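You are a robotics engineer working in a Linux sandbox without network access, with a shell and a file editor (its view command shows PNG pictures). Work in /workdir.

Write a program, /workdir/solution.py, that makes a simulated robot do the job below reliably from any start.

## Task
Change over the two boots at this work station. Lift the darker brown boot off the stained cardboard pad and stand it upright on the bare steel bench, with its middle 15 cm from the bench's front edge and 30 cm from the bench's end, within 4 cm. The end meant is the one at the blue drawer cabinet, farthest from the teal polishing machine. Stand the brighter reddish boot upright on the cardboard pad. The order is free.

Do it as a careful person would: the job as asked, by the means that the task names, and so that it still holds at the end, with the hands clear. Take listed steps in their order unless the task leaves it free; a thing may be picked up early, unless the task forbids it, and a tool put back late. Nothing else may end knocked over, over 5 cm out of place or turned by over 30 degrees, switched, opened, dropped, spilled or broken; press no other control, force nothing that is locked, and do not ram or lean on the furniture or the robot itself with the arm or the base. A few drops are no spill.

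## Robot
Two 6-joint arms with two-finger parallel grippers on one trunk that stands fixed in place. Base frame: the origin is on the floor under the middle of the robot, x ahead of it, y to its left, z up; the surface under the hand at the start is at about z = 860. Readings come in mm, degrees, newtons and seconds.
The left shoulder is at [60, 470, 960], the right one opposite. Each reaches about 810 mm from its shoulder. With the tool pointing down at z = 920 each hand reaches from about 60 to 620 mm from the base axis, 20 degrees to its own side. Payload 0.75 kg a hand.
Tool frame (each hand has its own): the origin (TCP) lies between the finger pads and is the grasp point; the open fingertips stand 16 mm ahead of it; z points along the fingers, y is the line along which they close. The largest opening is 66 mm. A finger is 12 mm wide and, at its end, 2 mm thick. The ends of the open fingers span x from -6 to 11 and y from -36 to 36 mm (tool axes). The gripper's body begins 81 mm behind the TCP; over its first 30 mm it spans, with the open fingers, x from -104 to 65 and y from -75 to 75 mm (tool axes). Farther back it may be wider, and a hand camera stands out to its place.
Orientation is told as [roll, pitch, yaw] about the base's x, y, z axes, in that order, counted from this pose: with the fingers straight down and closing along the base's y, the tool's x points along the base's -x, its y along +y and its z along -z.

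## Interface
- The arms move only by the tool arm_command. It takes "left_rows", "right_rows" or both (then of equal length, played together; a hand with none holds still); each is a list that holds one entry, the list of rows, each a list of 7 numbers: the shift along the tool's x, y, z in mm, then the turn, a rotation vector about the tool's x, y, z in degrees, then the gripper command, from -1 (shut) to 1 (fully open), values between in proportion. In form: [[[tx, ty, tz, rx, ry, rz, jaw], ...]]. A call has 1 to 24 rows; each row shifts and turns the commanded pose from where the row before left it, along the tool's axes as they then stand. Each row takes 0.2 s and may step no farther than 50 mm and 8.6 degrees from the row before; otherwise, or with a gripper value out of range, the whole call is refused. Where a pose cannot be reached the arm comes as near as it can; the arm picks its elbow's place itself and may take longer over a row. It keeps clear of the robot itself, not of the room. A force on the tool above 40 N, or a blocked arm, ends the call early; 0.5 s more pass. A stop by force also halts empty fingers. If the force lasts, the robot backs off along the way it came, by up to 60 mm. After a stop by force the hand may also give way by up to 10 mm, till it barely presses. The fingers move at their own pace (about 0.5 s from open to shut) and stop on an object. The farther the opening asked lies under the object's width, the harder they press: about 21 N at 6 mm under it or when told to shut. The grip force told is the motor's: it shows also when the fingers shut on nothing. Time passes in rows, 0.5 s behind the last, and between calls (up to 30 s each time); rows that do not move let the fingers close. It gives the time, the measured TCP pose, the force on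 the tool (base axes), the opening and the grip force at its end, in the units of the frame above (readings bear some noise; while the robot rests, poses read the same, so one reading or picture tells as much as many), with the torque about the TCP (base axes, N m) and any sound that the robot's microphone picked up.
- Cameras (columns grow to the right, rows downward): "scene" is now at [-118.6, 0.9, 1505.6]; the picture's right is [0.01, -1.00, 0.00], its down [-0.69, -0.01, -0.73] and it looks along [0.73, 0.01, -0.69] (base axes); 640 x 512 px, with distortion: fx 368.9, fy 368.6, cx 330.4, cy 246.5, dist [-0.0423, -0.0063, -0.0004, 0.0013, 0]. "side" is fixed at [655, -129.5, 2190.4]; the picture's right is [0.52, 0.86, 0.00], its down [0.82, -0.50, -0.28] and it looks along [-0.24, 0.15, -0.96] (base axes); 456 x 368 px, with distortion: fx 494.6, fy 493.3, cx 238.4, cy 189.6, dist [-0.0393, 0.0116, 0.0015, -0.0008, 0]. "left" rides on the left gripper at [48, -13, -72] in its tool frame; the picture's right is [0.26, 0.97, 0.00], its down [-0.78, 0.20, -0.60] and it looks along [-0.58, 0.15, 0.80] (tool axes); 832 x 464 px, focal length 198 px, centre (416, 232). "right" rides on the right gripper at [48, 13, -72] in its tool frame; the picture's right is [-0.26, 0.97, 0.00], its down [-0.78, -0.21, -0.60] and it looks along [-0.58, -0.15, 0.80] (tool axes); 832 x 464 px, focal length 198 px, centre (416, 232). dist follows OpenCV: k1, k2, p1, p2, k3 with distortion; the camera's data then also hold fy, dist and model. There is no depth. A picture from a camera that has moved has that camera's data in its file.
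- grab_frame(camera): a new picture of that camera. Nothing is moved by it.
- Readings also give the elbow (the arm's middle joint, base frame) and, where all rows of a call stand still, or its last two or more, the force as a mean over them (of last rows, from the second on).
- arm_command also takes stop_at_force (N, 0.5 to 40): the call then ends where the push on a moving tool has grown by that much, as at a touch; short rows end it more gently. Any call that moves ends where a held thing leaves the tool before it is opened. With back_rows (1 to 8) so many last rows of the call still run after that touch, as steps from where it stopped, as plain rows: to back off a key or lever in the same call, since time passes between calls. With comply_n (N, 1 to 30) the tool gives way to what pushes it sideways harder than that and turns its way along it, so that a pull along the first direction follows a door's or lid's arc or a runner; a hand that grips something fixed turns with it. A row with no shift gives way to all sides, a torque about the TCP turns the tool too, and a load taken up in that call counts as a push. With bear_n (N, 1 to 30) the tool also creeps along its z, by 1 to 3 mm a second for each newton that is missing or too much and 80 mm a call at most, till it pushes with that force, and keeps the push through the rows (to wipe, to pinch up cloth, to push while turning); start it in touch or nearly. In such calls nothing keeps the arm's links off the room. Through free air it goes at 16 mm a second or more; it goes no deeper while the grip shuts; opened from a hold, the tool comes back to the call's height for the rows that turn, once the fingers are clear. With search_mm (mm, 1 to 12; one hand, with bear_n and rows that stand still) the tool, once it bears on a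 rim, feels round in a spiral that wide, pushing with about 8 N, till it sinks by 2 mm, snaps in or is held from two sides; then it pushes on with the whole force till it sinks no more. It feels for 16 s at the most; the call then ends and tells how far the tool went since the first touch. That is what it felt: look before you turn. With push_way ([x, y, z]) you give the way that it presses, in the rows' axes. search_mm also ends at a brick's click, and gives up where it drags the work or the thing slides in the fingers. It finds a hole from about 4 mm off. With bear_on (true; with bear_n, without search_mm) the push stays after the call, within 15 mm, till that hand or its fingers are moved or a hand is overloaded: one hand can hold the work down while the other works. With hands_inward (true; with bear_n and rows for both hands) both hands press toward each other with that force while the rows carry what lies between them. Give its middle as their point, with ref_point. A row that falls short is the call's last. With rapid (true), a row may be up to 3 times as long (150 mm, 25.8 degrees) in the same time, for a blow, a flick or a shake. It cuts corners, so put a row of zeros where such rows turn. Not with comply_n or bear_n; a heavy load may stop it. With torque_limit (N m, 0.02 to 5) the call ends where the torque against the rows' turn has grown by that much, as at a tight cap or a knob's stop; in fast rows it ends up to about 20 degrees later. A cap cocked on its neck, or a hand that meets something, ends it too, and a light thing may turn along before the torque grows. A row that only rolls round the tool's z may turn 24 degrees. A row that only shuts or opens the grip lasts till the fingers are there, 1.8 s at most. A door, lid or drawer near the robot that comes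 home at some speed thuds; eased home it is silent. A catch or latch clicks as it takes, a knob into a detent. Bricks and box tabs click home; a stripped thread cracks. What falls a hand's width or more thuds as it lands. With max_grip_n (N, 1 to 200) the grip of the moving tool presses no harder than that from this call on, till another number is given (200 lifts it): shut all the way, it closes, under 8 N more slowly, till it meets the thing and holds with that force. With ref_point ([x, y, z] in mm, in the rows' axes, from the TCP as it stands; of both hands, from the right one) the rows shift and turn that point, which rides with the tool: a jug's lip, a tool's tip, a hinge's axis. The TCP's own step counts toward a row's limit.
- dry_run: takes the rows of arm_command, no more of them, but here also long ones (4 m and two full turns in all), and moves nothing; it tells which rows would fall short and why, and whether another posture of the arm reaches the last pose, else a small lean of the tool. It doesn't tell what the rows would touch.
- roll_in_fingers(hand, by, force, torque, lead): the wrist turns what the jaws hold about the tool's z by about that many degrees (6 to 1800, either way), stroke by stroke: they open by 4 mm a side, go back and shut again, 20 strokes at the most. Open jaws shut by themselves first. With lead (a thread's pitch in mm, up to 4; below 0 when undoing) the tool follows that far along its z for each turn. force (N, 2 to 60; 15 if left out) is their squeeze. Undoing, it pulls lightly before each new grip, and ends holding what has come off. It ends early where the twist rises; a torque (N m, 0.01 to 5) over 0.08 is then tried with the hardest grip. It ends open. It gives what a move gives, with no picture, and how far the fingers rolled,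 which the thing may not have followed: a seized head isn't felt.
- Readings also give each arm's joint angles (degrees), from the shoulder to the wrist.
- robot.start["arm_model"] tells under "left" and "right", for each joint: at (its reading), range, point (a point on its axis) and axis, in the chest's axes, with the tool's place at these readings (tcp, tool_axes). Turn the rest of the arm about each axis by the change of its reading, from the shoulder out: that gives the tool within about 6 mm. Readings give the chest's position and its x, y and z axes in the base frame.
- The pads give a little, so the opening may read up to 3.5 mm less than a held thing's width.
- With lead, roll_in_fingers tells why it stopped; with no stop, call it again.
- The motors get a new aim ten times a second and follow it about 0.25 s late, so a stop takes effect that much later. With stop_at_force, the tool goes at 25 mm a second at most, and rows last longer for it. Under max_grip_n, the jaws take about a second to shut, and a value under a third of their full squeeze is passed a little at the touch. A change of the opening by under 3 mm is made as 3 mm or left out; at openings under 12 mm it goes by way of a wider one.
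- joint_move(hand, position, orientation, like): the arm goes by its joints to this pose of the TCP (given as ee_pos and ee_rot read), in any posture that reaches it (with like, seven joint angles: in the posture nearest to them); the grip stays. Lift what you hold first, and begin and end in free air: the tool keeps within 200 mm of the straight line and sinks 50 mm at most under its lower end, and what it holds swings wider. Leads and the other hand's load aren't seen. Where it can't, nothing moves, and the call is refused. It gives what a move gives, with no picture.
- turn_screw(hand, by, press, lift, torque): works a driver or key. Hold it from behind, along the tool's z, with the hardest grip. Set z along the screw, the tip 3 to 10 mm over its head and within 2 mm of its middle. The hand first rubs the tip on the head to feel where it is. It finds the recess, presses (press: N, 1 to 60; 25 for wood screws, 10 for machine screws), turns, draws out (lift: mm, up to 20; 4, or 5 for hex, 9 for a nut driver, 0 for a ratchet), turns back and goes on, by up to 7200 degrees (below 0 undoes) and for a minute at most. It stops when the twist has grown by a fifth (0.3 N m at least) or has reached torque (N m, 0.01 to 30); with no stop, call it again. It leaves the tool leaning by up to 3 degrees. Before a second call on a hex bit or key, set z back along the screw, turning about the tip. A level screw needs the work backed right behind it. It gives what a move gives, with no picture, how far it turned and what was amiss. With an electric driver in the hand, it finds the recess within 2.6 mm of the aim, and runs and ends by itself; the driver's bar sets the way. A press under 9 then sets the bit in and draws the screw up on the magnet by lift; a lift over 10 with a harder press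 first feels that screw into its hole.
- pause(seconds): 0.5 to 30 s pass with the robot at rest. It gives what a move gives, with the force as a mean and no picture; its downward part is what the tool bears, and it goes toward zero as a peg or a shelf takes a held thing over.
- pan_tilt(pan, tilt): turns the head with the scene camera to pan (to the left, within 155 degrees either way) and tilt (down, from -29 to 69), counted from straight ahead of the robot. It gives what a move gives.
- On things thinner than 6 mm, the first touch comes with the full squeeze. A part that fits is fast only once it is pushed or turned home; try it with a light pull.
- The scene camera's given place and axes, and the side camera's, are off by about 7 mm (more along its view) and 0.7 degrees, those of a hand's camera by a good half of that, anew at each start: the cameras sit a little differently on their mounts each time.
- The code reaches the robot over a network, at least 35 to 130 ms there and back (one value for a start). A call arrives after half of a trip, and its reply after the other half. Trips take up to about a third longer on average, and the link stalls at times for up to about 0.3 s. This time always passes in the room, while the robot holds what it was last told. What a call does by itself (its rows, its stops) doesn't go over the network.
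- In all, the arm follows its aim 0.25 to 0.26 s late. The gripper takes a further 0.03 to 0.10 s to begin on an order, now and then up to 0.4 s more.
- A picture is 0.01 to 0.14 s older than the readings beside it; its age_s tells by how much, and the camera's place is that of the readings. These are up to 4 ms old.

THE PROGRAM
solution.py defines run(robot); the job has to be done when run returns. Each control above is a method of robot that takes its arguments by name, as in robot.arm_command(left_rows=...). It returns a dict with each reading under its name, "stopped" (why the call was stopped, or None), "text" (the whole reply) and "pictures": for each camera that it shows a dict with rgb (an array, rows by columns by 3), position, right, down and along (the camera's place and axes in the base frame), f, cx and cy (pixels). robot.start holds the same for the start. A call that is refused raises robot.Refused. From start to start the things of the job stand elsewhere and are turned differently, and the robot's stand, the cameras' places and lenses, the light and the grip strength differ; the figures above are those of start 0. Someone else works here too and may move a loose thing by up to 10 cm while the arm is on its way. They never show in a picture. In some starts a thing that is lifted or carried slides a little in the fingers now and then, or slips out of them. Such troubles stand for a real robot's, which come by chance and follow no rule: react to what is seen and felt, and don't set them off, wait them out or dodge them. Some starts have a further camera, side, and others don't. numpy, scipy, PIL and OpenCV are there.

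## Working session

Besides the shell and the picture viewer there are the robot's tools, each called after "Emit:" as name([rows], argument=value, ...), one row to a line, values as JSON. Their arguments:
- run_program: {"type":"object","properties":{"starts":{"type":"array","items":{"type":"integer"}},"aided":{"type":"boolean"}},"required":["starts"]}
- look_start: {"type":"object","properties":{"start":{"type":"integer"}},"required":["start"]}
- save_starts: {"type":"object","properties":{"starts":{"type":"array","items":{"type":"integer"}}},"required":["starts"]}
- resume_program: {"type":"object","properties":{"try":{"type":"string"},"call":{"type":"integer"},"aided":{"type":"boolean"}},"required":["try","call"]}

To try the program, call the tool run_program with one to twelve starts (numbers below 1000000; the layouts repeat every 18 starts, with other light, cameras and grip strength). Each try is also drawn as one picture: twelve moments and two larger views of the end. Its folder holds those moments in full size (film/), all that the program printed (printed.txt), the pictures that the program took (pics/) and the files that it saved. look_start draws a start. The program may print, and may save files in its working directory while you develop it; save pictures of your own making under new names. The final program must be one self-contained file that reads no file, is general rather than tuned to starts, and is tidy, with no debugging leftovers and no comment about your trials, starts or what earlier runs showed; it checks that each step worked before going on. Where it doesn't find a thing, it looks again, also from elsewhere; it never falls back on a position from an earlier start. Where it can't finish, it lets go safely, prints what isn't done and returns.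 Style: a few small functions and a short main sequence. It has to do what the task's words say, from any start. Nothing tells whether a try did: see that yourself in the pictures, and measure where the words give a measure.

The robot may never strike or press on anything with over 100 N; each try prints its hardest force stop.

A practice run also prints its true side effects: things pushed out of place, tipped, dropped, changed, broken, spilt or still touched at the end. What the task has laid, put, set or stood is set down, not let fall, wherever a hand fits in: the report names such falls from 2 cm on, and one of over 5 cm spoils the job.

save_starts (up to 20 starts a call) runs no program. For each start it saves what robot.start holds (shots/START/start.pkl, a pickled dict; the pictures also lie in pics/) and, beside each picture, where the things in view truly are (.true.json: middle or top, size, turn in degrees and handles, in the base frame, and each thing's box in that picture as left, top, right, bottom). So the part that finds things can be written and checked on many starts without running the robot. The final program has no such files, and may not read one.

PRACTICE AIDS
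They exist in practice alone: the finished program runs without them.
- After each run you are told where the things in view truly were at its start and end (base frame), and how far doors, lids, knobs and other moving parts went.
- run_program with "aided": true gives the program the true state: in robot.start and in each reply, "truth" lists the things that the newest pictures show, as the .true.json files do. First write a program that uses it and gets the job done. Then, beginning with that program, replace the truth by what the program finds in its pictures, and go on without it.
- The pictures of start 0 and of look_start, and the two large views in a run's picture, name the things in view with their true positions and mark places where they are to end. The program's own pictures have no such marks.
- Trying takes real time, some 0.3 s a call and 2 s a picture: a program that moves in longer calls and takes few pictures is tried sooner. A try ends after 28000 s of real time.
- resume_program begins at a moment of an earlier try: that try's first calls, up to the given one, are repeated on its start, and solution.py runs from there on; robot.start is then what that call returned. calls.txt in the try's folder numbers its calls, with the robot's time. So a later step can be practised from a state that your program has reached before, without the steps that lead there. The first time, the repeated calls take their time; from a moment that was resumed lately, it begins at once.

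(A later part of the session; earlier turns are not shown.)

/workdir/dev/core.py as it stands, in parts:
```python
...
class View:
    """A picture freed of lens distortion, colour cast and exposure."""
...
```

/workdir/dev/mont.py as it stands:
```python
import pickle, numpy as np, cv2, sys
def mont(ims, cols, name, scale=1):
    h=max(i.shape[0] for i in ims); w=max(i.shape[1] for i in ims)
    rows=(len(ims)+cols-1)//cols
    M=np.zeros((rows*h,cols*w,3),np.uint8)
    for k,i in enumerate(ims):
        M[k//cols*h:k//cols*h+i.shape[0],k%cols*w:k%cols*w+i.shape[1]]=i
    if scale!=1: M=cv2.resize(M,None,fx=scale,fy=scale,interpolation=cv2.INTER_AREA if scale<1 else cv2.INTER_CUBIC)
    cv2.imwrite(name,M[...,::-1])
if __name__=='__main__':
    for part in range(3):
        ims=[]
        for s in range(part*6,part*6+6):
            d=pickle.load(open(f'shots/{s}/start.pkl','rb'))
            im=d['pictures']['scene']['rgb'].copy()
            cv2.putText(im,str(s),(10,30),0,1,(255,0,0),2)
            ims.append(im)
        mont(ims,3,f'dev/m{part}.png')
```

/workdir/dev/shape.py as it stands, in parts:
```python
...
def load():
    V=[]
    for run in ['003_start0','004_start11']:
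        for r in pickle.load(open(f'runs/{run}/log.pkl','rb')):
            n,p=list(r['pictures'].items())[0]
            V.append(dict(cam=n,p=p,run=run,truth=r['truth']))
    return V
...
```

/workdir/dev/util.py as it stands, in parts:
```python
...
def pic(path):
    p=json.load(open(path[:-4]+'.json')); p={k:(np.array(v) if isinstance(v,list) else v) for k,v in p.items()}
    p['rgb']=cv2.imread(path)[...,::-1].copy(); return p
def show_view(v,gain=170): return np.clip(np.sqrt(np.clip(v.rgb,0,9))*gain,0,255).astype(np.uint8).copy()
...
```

```bash
cd /workdir && cat dev/e3.py dev/e4.py dev/util.py dev/t6.py dev/t4.py
```

```text
np.set_printoptions(precision=1, suppress=True, linewidth=200)
def truth(robot,name,tag=''):
    r=robot.grab_frame(camera='scene')
    t=[t for t in r['truth'] if name in t['name']][0]
    print('   TRUTH',tag,t['centre'],t['yaw'],'tilt',t['tilt'],t['foot_top_z']); return t
def show(a,tag):
    r,h=a.reading,a.hand
    print(tag,'t',r['time_s'],'pos',a.pose[:3,3],'lag',a.pose[:3,3]-a.aim[:3,3],turn_of(a.pose@np.linalg.inv(a.aim)),'F',r[h+'_wrist_force'],'w',r[h+'_grip_width'],r[h+'_grasp_force'],r['stopped'])
def hold(side,tilt): return frame(GRIP,(0,0,90*side))@frame(turn=(0,180-tilt,0))
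def shifted(p,d): return frame(d)@p
def pick(robot,a,name,side,tilt):
    t=truth(robot,name); boot=upright(*t['centre'][:2],t['foot_top_z'][0],t['yaw'])
    H=hold(side,tilt)
    a.move(shifted(boot@H@frame((0,0,-110)),(0,0,20)),boot@H@frame((0,0,-100))); show(a,'hover')
    t=truth(robot,name); boot=upright(*t['centre'][:2],t['foot_top_z'][0],t['yaw'])
    for back in (100,60,0):
        v,tool=a.look()
        boot,share=fit_outline(v,BOOT,boot,GRIP,(12,12,10,4,4,5),(25,18,12,8,5,3,3),v.cover(finger_parts(),tool,3))
        print(' fit',back,share.round(2),'grip',transform(boot,GRIP),turn_of(boot@frame(turn=(0,0,-t['yaw']))),'grip in tool',transform(np.linalg.inv(tool)@boot,GRIP))
        if back==0: break
        target=boot@H@frame((0,0,-60 if back==100 else 0))
        a.move(target@np.linalg.inv(tool)@a.aim if back==60 else target,step=15); show(a,'approach')
    a.grip(-1); show(a,'shut'); truth(robot,name,'shut'); a.look()
    a.move(shifted(a.aim,(0,0,40)),step=10); show(a,'lift'); truth(robot,name,'lift'); a.look()
def turned(p,d,yaw):
    q=frame(turn=(0,0,yaw))@p; q[:3,3]=p[:3,3]+d; return q
def put(robot,a,name,dz):
    for k in range(3):
        a.move(shifted(a.aim,(0,0,-dz/3)),step=6); show(a,'down'); truth(robot,name,'down')
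    a.grip(1); show(a,'open'); truth(robot,name,'open')
    a.move(a.aim@frame((0,0,-90)),step=15); show(a,'out'); truth(robot,name,'out')
def run(robot):
    L,R=Arm(robot,'left'),Arm(robot,'right')
    PL=frame((330,520,1150))@frame(turn=(0,140,0)); PR=frame((330,-450,1150))@frame(turn=(0,140,0))
    L.move(shifted(L.aim,(0,0,60)),PL); R.move(PR)
    for a in(L,R): print('calib',a.calibrate(),a.mount_error[:3,3])
    pick(robot,L,'dark',-1,35)
    for d,y in (((-30,-90,0),-30),((-80,-80,0),-40)):
        L.move(turned(L.aim,d,y),step=15,turn_step=4); show(L,'carry'); truth(robot,'dark','carry')
    put(robot,L,'dark',50)
    L.move(shifted(L.aim,(0,0,30)),PL)
    pick(robot,R,'dark',1,30)
    R.move(turned(R.aim,(-20,-180,0),-60),step=15,turn_step=4); show(R,'carry'); truth(robot,'dark','carry')
    put(robot,R,'dark',46)
np.set_printoptions(precision=1, suppress=True, linewidth=200)
def show(a,tag):
    r,h=a.reading,a.hand
    print('  ',tag,'pos',a.pose[:3,3],'lag',a.pose[:3,3]-a.aim[:3,3],turn_of(a.pose@np.linalg.inv(a.aim)),'w',r[h+'_grip_width'],r[h+'_grasp_force'],r['stopped'])
def tr(a,name): return [t for t in a.robot.pause(seconds=.5)['truth'] if name in t['name']][0]
def shifted(p,d): return frame(d)@p
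def settle(a,target):
    for k in range(3):
        e=target[:3,3]-a.pose[:3,3]
        if np.linalg.norm(e)<2: break
        a.move(shifted(a.aim,e))
def cycle(robot,a,name,side,tilt,pitch,z,lat):
    print('CYCLE tilt',tilt,'pitch',pitch,'z',z,'lat',lat)
    t=tr(a,name); boot=upright(*t['centre'][:2],t['foot_top_z'][0],t['yaw'])
    H=frame([GRIP[0],lat*side,z],(0,-pitch,0))@frame(turn=(0,0,90*side))@frame(turn=(0,180-tilt,0))
    a.move(shifted(boot@H@frame((0,0,-100)),(0,0,10)))
    t=tr(a,name); boot=upright(*t['centre'][:2],t['foot_top_z'][0],t['yaw'])
    for back,sp in ((100,(12,12,10,4,4,5)),(55,(5,5,5,1,1,1)),(0,(4,4,4,.5,.5,.5))):
        v,tool=a.look()
        boot,share=fit_outline(v,BOOT,boot,GRIP,sp,(25,18,12,8,5,3,3),v.cover(finger_parts(),tool,3))
        rel=np.linalg.inv(boot)@tool
        print('   fit',back,share.round(2),'grip',transform(boot,GRIP),turn_of(boot@frame(turn=(0,0,-t['yaw']))),'tool in boot',rel[:3,3],turn_of(rel@np.linalg.inv(H)))
        if back==0: break
        target=boot@H@frame((0,0,-55 if back==100 else 0))
        a.move(target,step=15)
        if back==55: settle(a,target)
    a.grip(-1); t1=tr(a,name); z0=a.pose[2,3]; p0=a.pose
    a.move(shifted(a.aim,(0,0,50)),step=10); show(a,'lift')
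    r=robot.grab_frame(camera='scene'); t2=tr(a,name)
    h=t2['foot_top_z'][1]-t2['foot_top_z'][0]
    d=(np.array(t2['centre'])-t['centre']-(a.pose[:3,3]-p0[:3,3]))@upright(0,0,0,t2['yaw'])[:3,:3]
    v=View(r['pictures']['scene']); g=upright(*t2['centre'][:2],t2['centre'][2]-98.5,t2['yaw'])
    b,sh=fit_outline(v,BOOT,g,GRIP,(12,12,10,5,8,5),(8,5,4,3,2,2))
    print('   RESULT dyaw shut',t1['yaw']-t['yaw'],'lift',t2['yaw']-t['yaw'],'tilt',t2['tilt'],'bboxh',h,'centre shift',d,'scenefit',turn_of(np.linalg.inv(g)@b),sh.round(2))
    a.move(shifted(a.aim,(0,0,-50)),step=8); a.grip(1); a.move(a.aim@frame((0,0,-80)),step=15)
def run(robot):
    L,R=Arm(robot,'left'),Arm(robot,'right')
    PL=frame((330,520,1150))@frame(turn=(0,140,0)); PR=frame((330,-450,1150))@frame(turn=(0,140,0))
    L.move(shifted(L.aim,(0,0,60)),PL); R.move(PR)
    print('calib',L.calibrate(),L.mount_error[:3,3])
    for c in [(35,0,157,0),(35,7,157,0),(35,-7,157,0),(35,0,147,0),(35,0,165,0),(15,0,157,0),(15,7,157,0),(0,0,157,0),(35,0,157,5),(35,0,157,-5),(45,0,157,0),(25,7,150,0)]:
        cycle(robot,L,'redd',-1,*c)
import json, cv2, numpy as np, sys, glob, pickle
sys.path.insert(0,'/workdir/dev')
from mont import mont
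np.set_printoptions(precision=1, suppress=True, linewidth=200)
def pic(path):
    p=json.load(open(path[:-4]+'.json')); p={k:(np.array(v) if isinstance(v,list) else v) for k,v in p.items()}
    p['rgb']=cv2.imread(path)[...,::-1].copy(); return p
def show_view(v,gain=170): return np.clip(np.sqrt(np.clip(v.rgb,0,9))*gain,0,255).astype(np.uint8).copy()
def outline(im,mask,col):
    cs,_=cv2.findContours(mask,cv2.RETR_LIST,cv2.CHAIN_APPROX_NONE); cv2.drawContours(im,cs,-1,col,1)
from util import *; from core import *
ims=[]
for s in range(0,36,3):
    s+=s//3%3
    d=pickle.load(open(f'shots/{s}/start.pkl','rb')); v=View(d['pictures']['scene'])
    xs=np.arange(800,200,-2.); ys=np.arange(200,-700,-2.)
    X=np.stack([xs[:,None]+0*ys,0*xs[:,None]+ys,np.full((len(xs),len(ys)),860.)],-1); uv=v.project(X).astype(np.float32)
    im=np.clip(cv2.remap(v.rgb,uv[...,0],uv[...,1],cv2.INTER_LINEAR)*200,0,255).astype(np.uint8)
    pad=[t for t in json.load(open(f'shots/{s}/pics/000_scene.true.json'))['things'] if 'pad' in t['name'] and 'card' in t['name']][0]['centre']
    cv2.circle(im,(int((200-(pad[1]-680))/2),int((800-(pad[0]-290))/2)),3,(255,0,0),1)
    cv2.putText(im,str(s),(5,20),0,.6,(255,0,0),2); ims.append(im)
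mont(ims,4,'dev/a.png')
from util import *; from core import *
D='runs/006_start4/pics/'
fs=sorted(glob.glob(D+'*_left.png'))[2:]
ims=[pic(f)['rgb'][:330,100:740] for f in [fs[i] for i in (0,1,2,9,10,11,15,16,17,21,22,23)]]
mont([np.clip((i/255.)**.7*280,0,255).astype(np.uint8) for i in ims],3,'dev/a.png',.95)
```

View /workdir/start0/pics/000_scene.png

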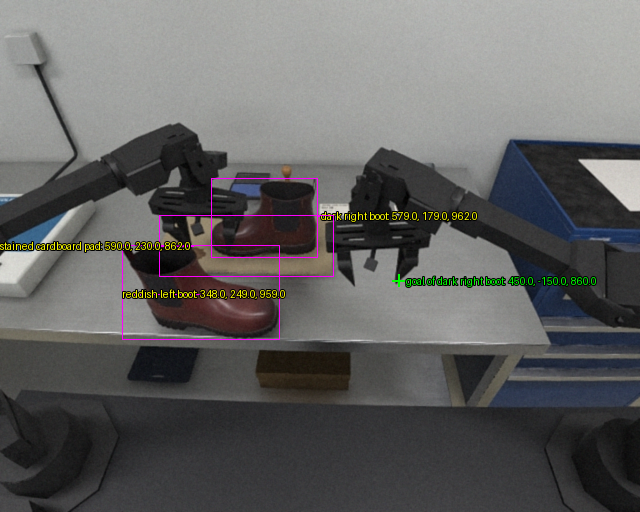

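```bash
cd /workdir && ls runs/005_start3 runs/005_start3/pics runs/006_start4/pics runs/004_start11/pics runs/003_start0/pics | head -300; cat shots/3/pics/000_scene.true.json | head -c 3000; cat dev/mont.py
```

```text
runs/003_start0/pics:
000_left.json
000_left.png
000_right.json
000_right.png
000_scene.json
000_scene.png
000_side.json
000_side.png
006_scene.json
006_scene.png
007_side.json
007_side.png
009_scene.json
009_scene.png
011_left.json
011_left.png
014_left.json
014_left.png
016_left.json
016_left.png
018_left.json
018_left.png
021_left.json
021_left.png
023_left.json
023_left.png
025_left.json
025_left.png
027_left.json
027_left.png
030_left.json
030_left.png
034_right.json
034_right.png
036_right.json
036_right.png

runs/004_start11/pics:
000_left.json
000_left.png
000_right.json
000_right.png
000_scene.json
000_scene.png
000_side.json
000_side.png
006_scene.json
006_scene.png
008_scene.json
008_scene.png
010_scene.json
010_scene.png
011_side.json
011_side.png
013_left.json
013_left.png
015_left.json
015_left.png
017_left.json
017_left.png
020_left.json
020_left.png
022_left.json
022_left.png
024_left.json
024_left.png
026_left.json
026_left.png
029_left.json
029_left.png
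031_left.json
031_left.png
033_left.json
033_left.png
036_left.json
036_left.png
038_left.json
038_left.png
040_left.json
040_left.png
043_left.json
043_left.png
046_right.json
046_right.png
049_right.json
049_right.png
051_right.json
051_right.png
053_right.json
053_right.png
056_right.json
056_right.png
058_right.json
058_right.png
060_right.json
060_right.png

runs/005_start3:
calls.txt
film
film.png
pics
printed.txt
solution.py

runs/005_start3/pics:
000_left.json
000_left.png
000_right.json
000_right.png
000_scene.json
000_scene.png
000_side.json
000_side.png
004_left.json
004_left.png
005_right.json
005_right.png
006_scene.json
006_scene.png
008_scene.json
008_scene.png
009_left.json
009_left.png
011_left.json
011_left.png
013_left.json
013_left.png
015_scene.json
015_scene.png
016_left.json
016_left.png
018_scene.json
018_scene.png
019_left.json
019_left.png
021_scene.json
021_scene.png
023_scene.json
023_scene.png
025_scene.json
025_scene.png
027_scene.json
027_scene.png
029_scene.json
029_scene.png
031_scene.json
031_scene.png
033_scene.json
033_scene.png
035_scene.json
035_scene.png
037_scene.json
037_scene.png
038_right.json
038_right.png
040_right.json
040_right.png
042_right.json
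042_right.png
044_scene.json
044_scene.png
045_right.json
045_right.png
047_scene.json
047_scene.png
048_right.json
048_right.png
050_scene.json
050_scene.png
052_scene.json
052_scene.png
054_scene.json
054_scene.png
056_scene.json
056_scene.png
058_scene.json
058_scene.png
060_scene.json
060_scene.png

runs/006_start4/pics:
000_left.json
000_left.png
000_right.json
000_right.png
000_scene.json
000_scene.png
000_side.json
000_side.png
004_left.json
004_left.png
008_left.json
008_left.png
011_left.json
011_left.png
014_left.json
014_left.png
019_scene.json
019_scene.png
028_left.json
028_left.png
031_left.json
031_left.png
035_left.json
035_left.png
040_scene.json
040_scene.png
050_left.json
050_left.png
052_left.json
052_left.png
055_left.json
055_left.png
060_scene.json
060_scene.png
069_left.json
069_left.png
072_left.json
072_left.png
077_left.json
077_left.png
082_scene.json
082_scene.png
091_left.json
091_left.png
094_left.json
094_left.png
097_left.json
097_left.png
102_scene.json
102_scene.png
111_left.json
111_left.png
113_left.json
113_left.png
119_left.json
119_left.png
124_scene.json
124_scene.png
133_left.json
133_left.png
135_left.json
135_left.png
139_left.json
139_left.png
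143_scene.json
143_scene.png
152_left.json
152_left.png
154_left.json
154_left.png
157_left.json
157_left.png
162_scene.json
162_scene.png
171_left.json
171_left.png
173_left.json
173_left.png
176_left.json
176_left.png
181_scene.json
181_scene.png
190_left.json
190_left.png
192_left.json
192_left.png
197_left.json
197_left.png
201_scene.json
201_scene.png
209_left.json
209_left.png
212_left.json
212_left.png
217_left.json
217_left.png
222_scene.json
222_scene.png
230_left.json
230_left.png
233_left.json
233_left.png
238_left.json
238_left.png
242_scene.json
242_scene.png
{"time_s": 0.0, "things": [{"name": "dark right boot", "centre": [579.0, 129.0, 962.0], "size": [269.0, 103.0, 197.0], "yaw": 90.0, "tilt": 0, "foot_top_z": [864.0, 1061.0], "box": [200, 181, 305, 262]}, {"name": "reddish left boot", "centre": [373.0, 189.0, 959.0], "size": [269.0, 103.0, 197.0], "yaw": 94.0, "tilt": 0, "foot_top_z": [860.0, 1057.0], "box": [154, 243, 283, 343]}, {"name": "stained cardboard pad", "centre": [590.0, 180.0, 862.0], "size": [450.0, 225.0, 4.0], "yaw": 90.0, "tilt": 0, "foot_top_z": [860.0, 864.0], "box": [136, 218, 325, 291]}]}import pickle, numpy as np, cv2, sys
def mont(ims, cols, name, scale=1):
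    h=max(i.shape[0] for i in ims); w=max(i.shape[1] for i in ims)
    rows=(len(ims)+cols-1)//cols
    M=np.zeros((rows*h,cols*w,3),np.uint8)
    for k,i in enumerate(ims):
        M[k//cols*h:k//cols*h+i.shape[0],k%cols*w:k%cols*w+i.shape[1]]=i
    if scale!=1: M=cv2.resize(M,None,fx=scale,fy=scale,interpolation=cv2.INTER_AREA if scale<1 else cv2.INTER_CUBIC)
    cv2.imwrite(name,M[...,::-1])
if __name__=='__main__':
    for part in range(3):
        ims=[]
        for s in range(part*6,part*6+6):
            d=pickle.load(open(f'shots/{s}/start.pkl','rb'))
            im=d['pictures']['scene']['rgb'].copy()
            cv2.putText(im,str(s),(10,30),0,1,(255,0,0),2)
            ims.append(im)
        mont(ims,3,f'dev/m{part}.png')
```

```bash
cd /workdir && cat runs/005_start3/printed.txt | cut -c1-220; cat runs/006_start4/printed.txt | cut -c1-200
```

```text
calib 1.0 [ 1.9 -3.7 -2.7]
calib 0.71875 [ 0.5  0.3 -1.9]
   TRUTH  [579.0, 129.0, 962.0] 90.0 tilt 0 [864.0, 1061.0]
hover t 8.7 pos [ 521.   121.5 1108.9] lag [-0.6  0.5  6. ] [-0.5 -0.3 -0.1] F [2.3, -2.9, 6.9] w 66.0 0.0 None
   TRUTH  [579.0, 129.0, 962.0] 90.0 tilt 0 [864.0, 1061.0]
 fit 100 0.88 grip [ 584.3  129.6 1019.5] [3.3 0.8 1.9] grip in tool [ -0.3   9.4 109. ]
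approach t 10.1 pos [ 548.8  124.7 1069.2] lag [-1.9 -0.9  0.1] [-0.3  0.2 -0.1] F [-20.3, 18.6, -11.1] w 66.0 0.0 None
 fit 60 0.62 grip [ 576.8  126.  1017.9] [ 3.7 -7.3  8.6] grip in tool [ 5.7 -2.6 58.2]
approach t 11.5 pos [ 578.6  127.3 1025. ] lag [0.2 0.3 7.2] [-0.7  0.2  0.1] F [2.9, -2.3, 7.0] w 66.0 0.0 None
 fit 0 0.49 grip [ 583.3  124.  1020.8] [ 3.2 -4.1  6.9] grip in tool [ 0.2 -4.1  5.8]
shut t 13.0 pos [ 578.4  124.8 1025.5] lag [-0.  -2.2  7.7] [-0.3 -0.5 -0.2] F [2.7, -3.9, 7.8] w 10.7 33.1 None
   TRUTH shut [579.0, 129.0, 962.0] 74.0 tilt 0 [864.0, 1061.0]
lift t 14.7 pos [ 577.4  125.2 1050.6] lag [-1.  -1.8 -7.2] [ 0.4  1.  -0.1] F [-23.7, 23.3, -14.6] w 8.7 32.9 None
   TRUTH lift [581.0, 122.0, 987.0] 77.0 tilt 9 [868.0, 1107.0]
carry t 16.9 pos [ 548.7   38.2 1030.8] lag [  0.3   1.2 -27. ] [2.4 2.  0.4] F [-8.2, 7.9, -12.0] w 8.5 33.2 None
   TRUTH carry [553.0, 34.0, 971.0] 48.0 tilt 6 [860.0, 1082.0]
carry t 19.8 pos [ 470.7  -41.7 1035.6] lag [  2.3   1.3 -22.2] [2.5 1.2 0.2] F [-11.8, 13.6, -13.1] w 7.8 32.8 None
   TRUTH carry [474.0, -53.0, 981.0] 11.0 tilt 10 [864.0, 1097.0]
down t 21.0 pos [ 470.1  -43.4 1028.6] lag [  1.7  -0.4 -12.5] [ 1.9  0.4 -0.4] F [16.6, -19.6, 8.4] w 7.7 32.8 None
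   TRUTH down [475.0, -55.0, 974.0] 10.0 tilt 10 [860.0, 1088.0]
down t 22.2 pos [ 466.4  -45.6 1023.1] lag [-2.  -2.6 -1.4] [ 0.8 -0.5 -0.7] F [12.8, -18.6, 10.7] w 8.2 32.9 None
   TRUTH down [475.0, -56.0, 969.0] 9.0 tilt 9 [864.0, 1075.0]
down t 23.4 pos [ 466.6  -46.5 1021.5] lag [-1.8 -3.5 13.7] [-0.3 -1.2 -0.6] F [8.0, -11.9, 16.8] w 8.2 33.3 None
   TRUTH down [476.0, -57.0, 968.0] 9.0 tilt 10 [860.0, 1077.0]
open t 24.9 pos [ 469.8  -43.5 1016.1] lag [ 1.4 -0.5  8.3] [-0.8 -0.2  0.7] F [-2.3, 3.8, 3.8] w 66.0 0.1 None
   TRUTH open [476.0, -68.0, 964.0] 8.0 tilt 4 [858.0, 1071.0]
out t 26.9 pos [ 437.5    4.8 1058. ] lag [  1.9  -3.9 -15.7] [1.4 0.8 0. ] F [13.1, -17.8, 3.8] w 66.0 0.1 None
   TRUTH out [474.0, -72.0, 962.0] 4.0 tilt 1 [860.0, 1064.0]
   TRUTH  [474.0, -72.0, 962.0] 4.0 tilt 1 [860.0, 1064.0]
hover t 34.1 pos [ 470.3 -126.1 1112.6] lag [ 0.8 -3.7  9. ] [ 0.5 -0.1  0.1] F [4.9, 2.0, 9.7] w 66.0 0.1 None
   TRUTH  [474.0, -72.0, 962.0] 4.0 tilt 1 [860.0, 1064.0]
 fit 100 0.83 grip [ 460.2  -70.6 1020.7] [ 0.2 -1.6  3.2] grip in tool [ -1.    5.4 106.5]
approach t 35.4 pos [ 463.5 -102.6 1076.2] lag [ 1.  -2.   3.6] [ 0.5  0.5 -0.2] F [9.7, 4.3, 8.9] w 66.0 0.0 None
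 fit 60 0.72 grip [ 462.1  -68.4 1020.3] [-1.1 -1.8  4.3] grip in tool [-0.4 -2.4 65.5]
approach t 37.1 pos [ 461.2  -68.7 1023.2] lag [-0.7 -1.8  6.7] [ 0.9 -0.1 -0.3] F [-0.5, -0.9, 4.4] w 66.0 0.1 None
 fit 0 0.77 grip [ 464.9  -71.6 1021.1] [-0.4 -1.2  4.4] grip in tool [ 4.5 -3.9 -0.3]
shut t 38.5 pos [ 461.8  -68.3 1020.8] lag [-0.1 -1.4  4.3] [ 0.7 -0.3  0.2] F [-5.8, -5.5, -0.3] w 8.7 33.1 None
   TRUTH shut [471.0, -72.0, 962.0] 6.0 tilt 1 [862.0, 1062.0]
lift t 40.4 pos [ 460.3  -70.3 1051.3] lag [-1.6 -3.4 -5.2] [-0.3  0.6  0. ] F [-25.1, -17.9, -16.3] w 7.5 32.5 None
   TRUTH lift [462.0, -74.0, 992.0] 1.0 tilt 7 [876.0, 1107.0]
carry t 44.1 pos [ 443.1 -244.6 1042.4] lag [  1.2   2.3 -14.1] [-0.3  2.3  0.9] F [16.1, 8.4, 1.5] w 7.3 32.5 None
   TRUTH carry [438.0, -248.0, 986.0] -58.0 tilt 7 [870.0, 1101.0]
down t 45.3 pos [ 442.1 -246.5 1029.5] lag [  0.2   0.4 -11.7] [-0.3  2.   0.5] F [13.1, 8.3, 0.5] w 7.3 32.8 None
   TRUTH down [438.0, -249.0, 973.0] -58.0 tilt 7 [857.0, 1089.0]
down t 46.6 pos [ 440.5 -247.3 1025.5] lag [-1.4 -0.4 -0.3] [0.5 1.  0.1] F [7.7, 5.8, 11.7] w 7.3 32.6 None
   TRUTH down [436.0, -250.0, 969.0] -58.0 tilt 7 [853.0, 1085.0]
down t 47.8 pos [ 437.8 -241.7 1022.8] lag [-4.1  5.2 12.3] [ 2.1  0.3 -0.5] F [2.0, 7.6, 20.8] w 8.3 33.1 None
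   TRUTH down [434.0, -246.0, 966.0] -58.0 tilt 5 [856.0, 1077.0]
open t 50.0 pos [ 436.9 -240.1 1022.5] lag [-5.   6.8 12. ] [ 2.   0.3 -0.5] F [0.7, 0.2, 0.4] w 66.0 0.0 None
   TRUTH open [432.0, -241.0, 958.0] -56.0 tilt 0 [860.0, 1057.0]
out t 52.0 pos [ 406.  -270.2 1080.5] lag [-0.8  0.7 -9.3] [0.1 1.6 0.3] F [-1.3, 0.3, -9.5] w 66.0 0.1 None
   TRUTH out [431.0, -241.0, 958.0] -55.0 tilt 0 [860.0, 1057.0]
calib 0.9841269841269841 [-0.5 -4.2 -7.3]
CYCLE tilt 35 pitch 0 z 157 lat 0
   fit 100 0.75 grip [ 461.4  284.8 1010.2] [-1.4  2.9 -1.3] tool in boot [-54.8 128.3 247.8] [-3.1 -0.5 -2.9]
   fit 55 0.61 grip [ 462.2  284.1 1014.3] [-1.   2.5 -1.3] tool in boot [ -6.8  32.5 202.5] [ 0.2  0.8 -0.2]
   fit 0 0.43 grip [ 463.7  284.8 1016.8] [-1.4  2.7 -1.2] tool in boot [ -8.3   0.8 154.3] [ 0.   0.4 -0.3]
   lift pos [ 462.4  284.6 1044.2] lag [ -1.   -0.6 -15.1] [ 0.7  1.9 -0.2] w 7.8 28.1 None
   RESULT dyaw shut -8.0 lift 3.0 tilt 9 bboxh 239.0 centre shift [-6.8 -1.7 -2.3] scenefit [-15.9   6.9  -0.9] 0.61
CYCLE tilt 35 pitch 7 z 157 lat 0
   fit 100 0.65 grip [ 460.3  263.1 1013.3] [-0.7  2.3 -1.3] tool in boot [-12.3  65.1 243. ] [-3.4  2.4  1.4]
   fit 55 0.61 grip [ 461.9  264.  1013.6] [-0.8  2.6 -1.2] tool in boot [-11.8  36.1 206.5] [-2.2  3.1 -0.2]
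   fit 0 0.3 grip [ 462.4  264.2 1017. ] [-1.   2.4 -0.7] tool in boot [ -7.8  -0.4 152.1] [-1.5  2.9 -1. ]
   lift pos [ 460.9  266.3 1037.2] lag [ -2.    1.1 -19.6] [-1.6  0.6 -0.1] w 8.0 27.8 None
   RESULT dyaw shut -7.0 lift 4.0 tilt 7 bboxh 226.0 centre shift [-4.4 -1.7 -1.6] scenefit [-9.4  2.8 -1.1] 0.6
CYCLE tilt 35 pitch -7 z 157 lat 0
   fit 100 0.54 grip [ 459.4  251.4 1014.8] [-0.2 -3.   3.1] tool in boot [ 11.5  50.3 246.2] [ 2.   2.4 -3. ]
   fit 55 0.61 grip [ 461.3  252.9 1015.4] [-0.5 -1.8  2.4] tool in boot [ -0.8  35.8 205.5] [-3.2  2.8  0.9]
   fit 0 0.28 grip [ 460.4  255.1 1016.2] [-1.  -1.4  2.9] tool in boot [ -9.9  -2.  155.9] [-2.1  2.1 -0.3]
   lift pos [ 463.9  253.4 1042.5] lag [ -1.5   2.  -22.1] [-1.5  0.7 -0.1] w 8.4 27.8 None
   RESULT dyaw shut -11.0 lift 2.0 tilt 13 bboxh 258.0 centre shift [-12.1  -3.4  -2. ] scenefit [-6.9 11.5 -1.1] 0.55
CYCLE tilt 35 pitch 0 z 147 lat 0
   fit 100 0.54 grip [ 456.2  225.5 1016.5] [-1.9 -7.5  4.9] tool in boot [  7.4  43.9 241.2] [ 3.7  4.9 -4.3]
   fit 55 0.55 grip [ 458.4  226.7 1016.3] [-1.8 -7.4  4.3] tool in boot [ -5.4  34.5 198.7] [-4.5  5.8  1.5]
   fit 0 0.32 grip [ 458.7  228.6 1019.2] [-2.2 -6.9  4.5] tool in boot [-11.3  -3.5 150.3] [-7.7  8.1  1.7]
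   lift pos [ 453.2  234.6 1019.3] lag [ -1.8   0.5 -12.9] [-4.4 -1.9 -0.6] w 14.9 27.7 None
   RESULT dyaw shut -3.0 lift -15.0 tilt 3 bboxh 204.0 centre shift [-3.7 -2.6 -3.2] scenefit [-5.7 -0.6  0. ] 0.69
CYCLE tilt 35 pitch 0 z 165 lat 0
   fit 100 0.49 grip [ 438.6  215.2 1018.7] [-4.6 -5.4  3.4] tool in boot [  1.4  51.  249.1] [2.1 2.7 0.6]
   fit 55 0.56 grip [ 440.6  215.8 1018.5] [-4.2 -5.   3.1] tool in boot [ -4.5  38.6 214.4] [-7.2  2.7  0.6]
   fit 0 0.26 grip [ 440.2  216.8 1024.3] [-4.1 -5.   3.1] tool in boot [ -8.6  -1.4 159.1] [-6.3  2.8  0.2]
   lift pos [ 440.   217.4 1054.5] lag [ -2.6   5.4 -19.5] [-4.2 -0.7 -0.5] w 8.4 27.7 None
   RESULT dyaw shut -6.0 lift 5.0 tilt 11 bboxh 246.0 centre shift [-10.4  -2.8  -1.3] scenefit [-13.7   1.4   0.5] 0.61
CYCLE tilt 15 pitch 0 z 157 lat 0
   fit 100 0.67 grip [ 437.4  182.  1019.4] [-0.3 -0.  -1.7] tool in boot [ -1.   43.4 262.5] [-6.6  1.   1.9]
   fit 55 0.59 grip [ 438.5  183.  1019.5] [-0.2  0.3 -1.4] tool in boot [ -5.3  21.1 219.8] [-7.6  0.8 -0. ]
   fit 0 0.53 grip [ 438.7  183.5 1020.3] [-0.2  0.1 -1.1] tool in boot [ -8.8  -1.3 153. ] [-6.7  1.1 -0.3]
   lift pos [ 434.6  187.4 1045.4] lag [ -1.1   3.2 -14.8] [-4.3 -1.3 -0.5] w 5.0 28.5 None
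   RESULT dyaw shut -6.0 lift 2.0 tilt 12 bboxh 250.0 centre shift [-9.4  0.   0.6] scenefit [-5.9  8.9  0.5] 0.71
CYCLE tilt 15 pitch 7 z 157 lat 0
   fit 100 0.64 grip [ 418.7  164.9 1017.6] [ 0.1  1.  -1.6] tool in boot [-12.8  39.8 253.1] [-5.9  0.7  1.6]
   fit 55 0.68 grip [ 420.6  164.5 1016.6] [ 0.8  1.3 -2.9] tool in boot [-14.4  22.  221. ] [-7.8  1.1  1.1]
   fit 0 0.49 grip [ 421.2  165.5 1018.4] [ 1.2  1.6 -2.2] tool in boot [ -7.6  -1.9 154.7] [-7.6  1.  -0.7]
   lift pos [ 418.   167.7 1042.5] lag [ -1.3   2.6 -10.5] [-4.3 -1.8  0.1] w 5.9 28.3 None
   RESULT dyaw shut 1.0 lift 4.0 tilt 3 bboxh 212.0 centre shift [-2.8  1.3  0.8] scenefit [ 0.4  4.7 -0.7] 0.8
CYCLE tilt 0 pitch 0 z 157 lat 0
   fit 100 0.63 grip [ 409.6  160.2 1014.7] [-2.  -1.3  0. ] tool in boot [ -1.6   9.5 277.2] [-4.6  1.  -0.4]
   fit 55 0.62 grip [ 411.1  161.2 1016.2] [-2.2 -0.6  0. ] tool in boot [ -6.6   2.5 205.9] [-5.3  0.9 -0.1]
   fit 0 0.55 grip [ 411.8  162.8 1017. ] [-2.2 -0.3 -0.3] tool in boot [ -9.   -2.1 155.9] [-7.   1.2  0.2]
   lift pos [ 408.3  165.9 1050.7] lag [-1.3  4.7 -5.6] [-4.4 -2.5 -0.1] w 3.8 27.9 None
   RESULT dyaw shut 0.0 lift 1.0 tilt 8 bboxh 235.0 centre shift [-9.1  0.2 -0.1] scenefit [-2.2  5.8 -1.1] 0.73
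CYCLE tilt 35 pitch 0 z 157 lat 5
   fit 100 0.85 grip [ 397.1  146.3 1019.2] [-0.7  0.5 -0.1] tool in boot [ -1.8  63.4 241.6] [-5.5  0.8  0.2]
   fit 55 0.67 grip [ 399.2  146.1 1019. ] [-0.5  0.5 -0.2] tool in boot [ -5.9  33.7 211.3] [-7.   1.5  0.1]
   fit 0 0.49 grip [ 400.4  148.2 1018.7] [-0.7  0.5 -0.2] tool in boot [ -9.7  -7.2 157.6] [-6.1  1.4 -0.1]
   lift pos [ 402.9  142.9 1047.4] lag [ -1.8   4.5 -13.6] [-3.6 -1.7 -0.5] w 5.2 27.7 None
   RESULT dyaw shut 0.0 lift 20.0 tilt 5 bboxh 220.0 centre shift [-10.8  -1.2 -21.5] scenefit [-0.8  3.5 -3.2] 0.78
CYCLE tilt 35 pitch 0 z 157 lat -5
   fit 100 0.64 grip [ 388.6  137.  1015.6] [-1.4 -1.5  1.5] tool in boot [  4.6  70.3 240. ] [-5.3  3.8 -1.7]
   fit 55 0.66 grip [ 389.7  138.7 1015.6] [-1.7 -1.8  1.7] tool in boot [ -5.2  42.1 208.5] [-8.7  5.  -0.4]
   fit 0 0.48 grip [ 391.   139.3 1015.3] [-1.3 -1.9  1.7] tool in boot [ -9.1   1.5 158.2] [-9.2  5.8  0.7]
   lift pos [ 379.1  146.1 1036.2] lag [ -2.8   4.7 -17.5] [-5.9 -3.3 -0.2] w 12.8 27.9 None
   RESULT dyaw shut -20.0 lift -15.0 tilt 9 bboxh 239.0 centre shift [-10.7  -3.5  -1. ] scenefit [-12.7  -5.8   4.4] 0.61
CYCLE tilt 45 pitch 0 z 157 lat 0
   fit 100 0.83 grip [ 387.5  117.9 1021.8] [ 0.8  1.2 -1.1] tool in boot [ -8.2  87.  222.1] [-10.6  -0.2   0.7]
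   fit 55 0.59 grip [ 387.9  118.4 1022.1] [ 1.   1.5 -1. ] tool in boot [ -6.9  48.5 197. ] [-9.9 -0.1 -0.3]
   fit 0 0.48 grip [ 389.5  118.2 1020.2] [ 1.2  1.5 -1. ] tool in boot [ -9.1  -2.3 160.9] [-10.3   0.2  -0.4]
   lift pos [ 384.5  122.7 1045.3] lag [ -2.9   5.8 -14.2] [-6.3 -3.  -0.6] w 9.7 27.5 None
   RESULT dyaw shut -7.0 lift 3.0 tilt 10 bboxh 240.0 centre shift [-7.6 -7.6 -5.2] scenefit [-5.   9.8 -0.9] 0.7
CYCLE tilt 25 pitch 7 z 150 lat 0
   fit 100 0.67 grip [ 358.6   99.2 1011.9] [  0.9 -10.7  -0.3] tool in boot [  1.7  61.2 226.3] [-8.8  6.3  1.2]
   fit 55 0.67 grip [ 358.7  102.1 1011.6] [  0.2 -10.8  -0.4] tool in boot [-12.3  25.3 207.1] [-7.7 -4.6  1.4]
   fit 0 0.31 grip [ 355.   103.7 1009.9] [  0.5 -11.5   0. ] tool in boot [ -4.2  -5.8 154.4] [-10.9  -4.    2. ]
   lift pos [ 354.8  111.2 1017.7] lag [ -1.1   2.5 -14.9] [-5.8 -3.  -0.4] w 9.4 28.5 None
   RESULT dyaw shut -6.0 lift 0.0 tilt 10 bboxh 243.0 centre shift [ 1.1 -0.2  0.3] scenefit [-3.8 -2.5 -2.3] 0.41
```

```bash
cd /workdir && python3 -c "
import pickle,json
d=pickle.load(open('shots/3/start.pkl','rb'))
print(d.keys())
print(json.dumps(d['arm_model'])[:3000])
print(d['text'][:3000])
for s in range(18):
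    t=json.load(open(f'shots/{s}/pics/000_scene.true.json'))['things']
    d=pickle.load(open(f'shots/{s}/start.pkl','rb'))
    print(s,[(x['centre'][:2],x['yaw']) for x in t],d['left_ee_pos'],d['right_ee_pos'],list(d['pictures']),d['head pan, tilt'])
"; cat runs/003_start0/calls.txt | cut -c1-150 | head -40; cat runs/003_start0/printed.txt | cut -c1-200 | head -30
```

```text
dict_keys(['stopped', 'text', 'time_s', 'left_ee_pos', 'left_ee_rot', 'left_wrist_force', 'left_moment', 'left_grip_width', 'left_grasp_force', 'left_joint angles', 'left_elbow', 'right_ee_pos', 'right_ee_rot', 'right_wrist_force', 'right_moment', 'right_grip_width', 'right_grasp_force', 'right_joint angles', 'right_elbow', 'chest position', 'chest axes', 'head pan, tilt', 'pictures', 'arm_model'])
{"left": {"at": [34.07, 3.79, 0.0, 83.49, 0.05, 93.43, 34.04], "range": [[-175.0, 175.0], [-104.0, 70.0], [0.0, 0.0], [2.0, 178.0], [-175.0, 175.0], [-105.0, 126.0], [-175.0, 175.0]], "point": [[60.0, 470.0, -48.0], [60.0, 470.0, 0.0], [60.0, 470.0, 0.0], [125.7, 425.6, 295.4], [291.1, 313.7, 304.9], [373.9, 257.7, 309.7], [372.7, 258.4, 204.9]], "axis": [[0.0, 0.0, -1.0], [0.5603, 0.8283, 0.0], [0.0, 0.0, 0.0], [0.5603, 0.8283, 0.0], [-0.8274, 0.5596, -0.0475], [0.5603, 0.8283, -0.0008], [0.0107, -0.0063, 0.9999]], "slides": [false, false, false, false, false, false, false], "tcp": [371.8, 259.0, 109.9], "tool_axes": [[-1.0, -0.0002, 0.0099], [-0.0001, 1.0, 0.0063], [-0.0099, 0.0063, -0.9999]]}, "right": {"at": [61.53, 25.17, 0.0, 53.03, 0.03, 102.73, 61.41], "range": [[-175.0, 175.0], [-104.0, 70.0], [0.0, 0.0], [2.0, 178.0], [-175.0, 175.0], [-105.0, 126.0], [-175.0, 175.0]], "point": [[60.0, -470.0, -48.1], [60.0, -470.0, 0.0], [60.0, -470.0, 0.0], [146.5, -310.5, 246.2], [239.8, -138.4, 287.1], [286.5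, -52.3, 307.5], [285.6, -53.8, 202.8]], "axis": [[0.0, 0.0, 1.0], [-0.8791, 0.4767, 0.0], [0.0, 0.0, 0.0], [-0.8791, 0.4767, 0.0], [0.4666, 0.8605, 0.2045], [-0.8792, 0.4765, 0.0006], [-0.0083, -0.014, -0.9999]], "slides": [false, false, false, false, false, false, false], "tcp": [284.9, -55.1, 107.8], "tool_axes": [[-1.0, -0.0014, 0.0075], [-0.0015, 0.9999, -0.014], [-0.0075, -0.014, -0.9999]]}}
time_s: 0.0
left_ee_pos: [371.9, 259.0, 1069.9]
left_ee_rot: [0.4, 0.6, 0.0]
left_wrist_force: [-0.2, 0.4, -0.2]
left_moment: [-0.01, -0.03, 0.05]
left_grip_width: 66.0
left_grasp_force: 0.0
left_joint angles: [34.1, 3.8, 0.0, 83.5, 0.0, 93.4, 34.0]
left_elbow: [126.0, 426.1, 1255.0]
right_ee_pos: [285.0, -55.1, 1067.9]
right_ee_rot: [-0.8, 0.4, 0.1]
right_wrist_force: [0.5, 0.7, 0.4]
right_moment: [0.06, -0.01, 0.01]
right_grip_width: 66.0
right_grasp_force: 0.0
right_joint angles: [61.5, 25.2, 0.0, 53.0, 0.0, 102.7, 61.4]
right_elbow: [147.1, -310.1, 1205.9]
chest position: [-0.0, 0.0, 960.1]
chest axes: [[1.0, 0.0, 0.0], [0.0, 1.0, 0.0], [0.0, 0.0, 1.0]]
head pan, tilt: [-5.4, 42.4]
0 [([579.0, 179.0], 90.0), ([348.0, 249.0], -91.0), ([590.0, 230.0], 90.0)] [351.5, 227.2, 1069.5] [282.7, -64.8, 1069.1] ['scene', 'right', 'left', 'side'] [0.6, 43.4]
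1 1.0 s arm_command
2 2.1 s arm_command
3 4.8 s arm_command
4 7.0 s arm_command
5 7.1 s grab_frame
6 7.2 s grab_frame
7 8.6 s pan_tilt
8 8.7 s grab_frame
9 10.7 s arm_command
10 10.8 s grab_frame
11 14.1 s arm_command
12 14.2 s grab_frame
13 16.2 s arm_command
14 16.3 s grab_frame
15 18.4 s arm_command
16 18.5 s grab_frame
17 20.1 s arm_command
18 20.3 s grab_frame
19 21.3 s arm_command
20 21.4 s grab_frame
21 22.2 s arm_command
22 22.4 s grab_frame
23 23.8 s arm_command
24 23.9 s grab_frame
25 26.0 s arm_command
26 26.1 s grab_frame
27 28.6 s arm_command
28 32.0 s arm_command
29 32.1 s grab_frame
30 33.5 s arm_command
31 33.7 s grab_frame
 left t 1.0 cmd [ 351.5  227.2 1149.5] err [-2.4  2.2  2.6] rot [-0.  -0.3  0. ] F [-12.4, 12.0, -13.3] M [-0.11, -0.21, 0.0] w 66.0 0.1 q [39.9, 7.0, 0.0, 63.2, -0.2, 110.3, 39.6] None []
time_s: 1.0
left_ee_pos: [349.1, 229.4, 1152.1]
left_ee_rot: [0.5, 0.2, -0.1]
left_wrist_force: [-12.4, 12.0, -13.3]
left_moment: [-0.11, -0.21, 0.0]
left_grip_width: 66.0
left_grasp_force: 0.1
left_joint angles: [39.9, 7.0, 0.0, 63.2, -0.2, 110.3, 39.6]
left_elbow: [133.1, 409.1, 1250.9]
right_ee_pos: [282.4, -65.5, 1069.2]
right_ee_rot: [-0.8, 0.5, 0.1]
right_wrist_force: [-6.5, -11.0, -7.9]
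right_moment: [0.27, -0.2, -0.03]
right_grip_width: 66.0
right_grasp_force: 0.0
right_joint angles: [61.2, 22.5, 0.0, 57.0, 0.0, 101.5, 61.0]
right_elbow: [142.0, -321.0, 1213.9]
left joints allow a turn about the tool's z of: [210.0, -130.0]
chest position: [0.1, 0.2, 960.0]
chest axes: [[1.0, 0.0, 0.0], [0.0, 1.0, 0.0], [0.0, 0.0, 1.0]]
head pan, tilt: [0.6, 43.4]
['stopped', 'text', 'time_s', 'left_ee_pos', 'left_ee_rot', 'left_wrist_force', 'left_moment', 'left_grip_width', 'left_grasp_force', 'left_joint angles', 'left_elbow', 'right_ee_pos', 'right_ee_rot',
 right t 2.1 cmd [ 282.7  -64.8 1149.1] err [-0.9 -1.2  4.9] rot [ 1.8 -1.   0. ] F [-9.7, -19.2, -20.6] M [2.37, -1.34, -0.01] w 66.0 0.0 q [61.2, 32.3, 0.0, 22.7, 0.0, 123.8, 61.1] None []
 right t 4.8 cmd [ 250. -450. 1150.] err [ 2.2  0.8 -1. ] rot [0.8 0.3 0.2] F [10.4, 2.2, 7.5] M [-0.05, -0.32, -0.06] w 66.0 0.2 q [5.4, -28.3, 0.0, 99.5, 0.9, 109.1, 5.4] None []
 left t 7.0 cmd [ 250.  520. 1150.] err [ 3.8  2.4 -0.8] rot [-0.7 -0.1 -0.1] F [9.7, 3.9, 8.6] M [0.22, -0.33, 0.06] w 66.0 0.1 q [-15.9, -27.0, 0.0, 98.6, 0.8, 108.6, -15.8] None []
taken
['stopped', 'text', 'taken', 'truth', 'pictures', 'tag']
time_s: 8.6
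left_ee_pos: [252.9, 523.9, 1149.3]Traceback (most recent call last):
  File "<string>", line 10, in <module>
    print(s,[(x['centre'][:2],x['yaw']) for x in t],d['left_ee_pos'],d['right_ee_pos'],list(d['pictures']),d['head pan, tilt'])
              ~^^^^^^^^^^
KeyError: 'centre'
```

```bash
cd /workdir && cat > dev/t7.py <<'E'
from util import *; from core import *
D='runs/005_start3/pics/'
ims=[show_view(View(pic(D+f+'.png')),210) for f in ['009_left','013_left','016_left','019_left','038_right','042_right','045_right','048_right']]
mont(ims,2,'dev/a.png',1)
E
python3 dev/t7.py; cat dev/t3.py; python3 -c "
import json
for s in range(18):
    t=json.load(open(f'shots/{s}/pics/000_scene.true.json'))['things']
    print(s,[(x['name'][:4],x.get('centre',[0,0])[:2],x.get('yaw')) for x in t])
print(t)"
```

```text
from util import *; from core import *
D='runs/005_start3/pics/'
st=pickle.load(open('shots/3/start.pkl','rb')); ims=[]
for h,cal,names,b0 in (('left','004',['009','011','013','016','019'],upright(579,129,864,90)),('right','005',['038','040','042','045','048'],upright(474,-72,861,4))):
    mount=np.linalg.inv(tool_pose(st,h))@camera_pose(st['pictures'][h])
    v=View(pic(D+f'{cal}_{h}.png')); tool=v.pose@np.linalg.inv(mount)
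    seen,share=fit_outline(v,FINGERTIPS,tool,np.zeros(3),(5,5,5,0,0,0),(20,14,9,5,3,3)); err=np.linalg.inv(seen)@tool
    im=show_view(v); outline(im,v.cover(FINGERTIPS.parts,seen),(0,255,0)); ims.append(im[:360])
    boot=b0
    for n in names:
        v=View(pic(D+f'{n}_{h}.png')); tool=v.pose@np.linalg.inv(mount); v.pose=tool@err@mount
        hid=v.cover(finger_parts(),tool,3)
        boot,share=fit_outline(v,BOOT,boot,GRIP,(12,12,10,4,4,5),(25,18,12,8,5,3,3),hid)
        print(n,share.round(2),transform(boot,GRIP),turn_of(boot@frame(turn=(0,0,-yaw_of(b0)))))
        im=show_view(v); outline(im,v.cover(BOOT.parts,boot),(0,255,0)); outline(im,hid,(255,0,255)); ims.append(im[:360])
mont(ims,3,'dev/a.png',.75)
0 [('dark', [579.0, 179.0], 90.0), ('redd', [348.0, 249.0], -91.0), ('stai', [590.0, 230.0], 90.0)]
1 [('dark', [629.0, 179.0], 90.0), ('fini', [0, 0], -90.0), ('redd', [405.0, 247.0], 90.0), ('stai', [640.0, 230.0], 90.0)]
2 [('dark', [579.0, 129.0], 90.0), ('redd', [384.0, 253.0], 102.0), ('stai', [590.0, 180.0], 90.0)]
3 [('dark', [579.0, 129.0], 90.0), ('redd', [373.0, 189.0], 94.0), ('stai', [590.0, 180.0], 90.0)]
4 [('dark', [629.0, 179.0], 90.0), ('redd', [406.0, 232.0], 97.0), ('stai', [640.0, 230.0], 90.0)]
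5 [('dark', [579.0, 129.0], 90.0), ('redd', [416.0, 234.0], 92.0), ('stai', [590.0, 180.0], 90.0), ('dete', [433.0, 990.0], None)]
6 [('dark', [579.0, 179.0], 90.0), ('redd', [372.0, 278.0], 78.0), ('stai', [590.0, 230.0], 90.0)]
7 [('dark', [629.0, 179.0], 90.0), ('redd', [407.0, 281.0], 103.0), ('stai', [640.0, 230.0], 90.0)]
8 [('dark', [579.0, 129.0], 90.0), ('redd', [376.0, 186.0], 94.0), ('stai', [590.0, 180.0], 90.0)]
9 [('dark', [579.0, 129.0], 90.0), ('redd', [366.0, 185.0], 110.0), ('stai', [590.0, 180.0], 90.0)]
10 [('dark', [579.0, 179.0], 90.0), ('redd', [396.0, 249.0], 88.0), ('stai', [590.0, 230.0], 90.0)]
11 [('dark', [579.0, 129.0], 90.0), ('redd', [415.0, 240.0], 91.0), ('stai', [590.0, 180.0], 90.0)]
12 [('dark', [579.0, 179.0], 90.0), ('redd', [389.0, 264.0], 76.0), ('stai', [590.0, 230.0], 90.0)]
13 [('dark', [579.0, 129.0], 90.0), ('redd', [375.0, 225.0], 102.0), ('stai', [590.0, 180.0], 90.0)]
14 [('dark', [579.0, 129.0], 90.0), ('redd', [389.0, 197.0], 80.0), ('stai', [590.0, 180.0], 90.0)]
15 [('dark', [579.0, 129.0], 90.0), ('redd', [374.0, 220.0], 99.0), ('stai', [590.0, 180.0], 90.0)]
16 [('dark', [579.0, 179.0], 90.0), ('redd', [364.0, 239.0], 82.0), ('stai', [590.0, 230.0], 90.0)]
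17 [('dark', [579.0, 129.0], 90.0), ('redd', [412.0, 191.0], 91.0), ('stai', [590.0, 180.0], 90.0)]
[{'name': 'dark right boot', 'centre': [579.0, 129.0, 962.0], 'size': [269.0, 103.0, 197.0], 'yaw': 90.0, 'tilt': 0, 'foot_top_z': [864.0, 1061.0], 'box': [200, 146, 308, 229]}, {'name': 'reddish left boot', 'centre': [412.0, 191.0, 959.0], 'size': [269.0, 103.0, 197.0], 'yaw': 91.0, 'tilt': 0, 'foot_top_z': [860.0, 1057.0], 'box': [160, 196, 283, 289]}, {'name': 'stained cardboard pad', 'centre': [590.0, 180.0, 862.0], 'size': [450.0, 225.0, 4.0], 'yaw': 90.0, 'tilt': 0, 'foot_top_z': [860.0, 864.0], 'box': [137, 185, 327, 254]}]
```

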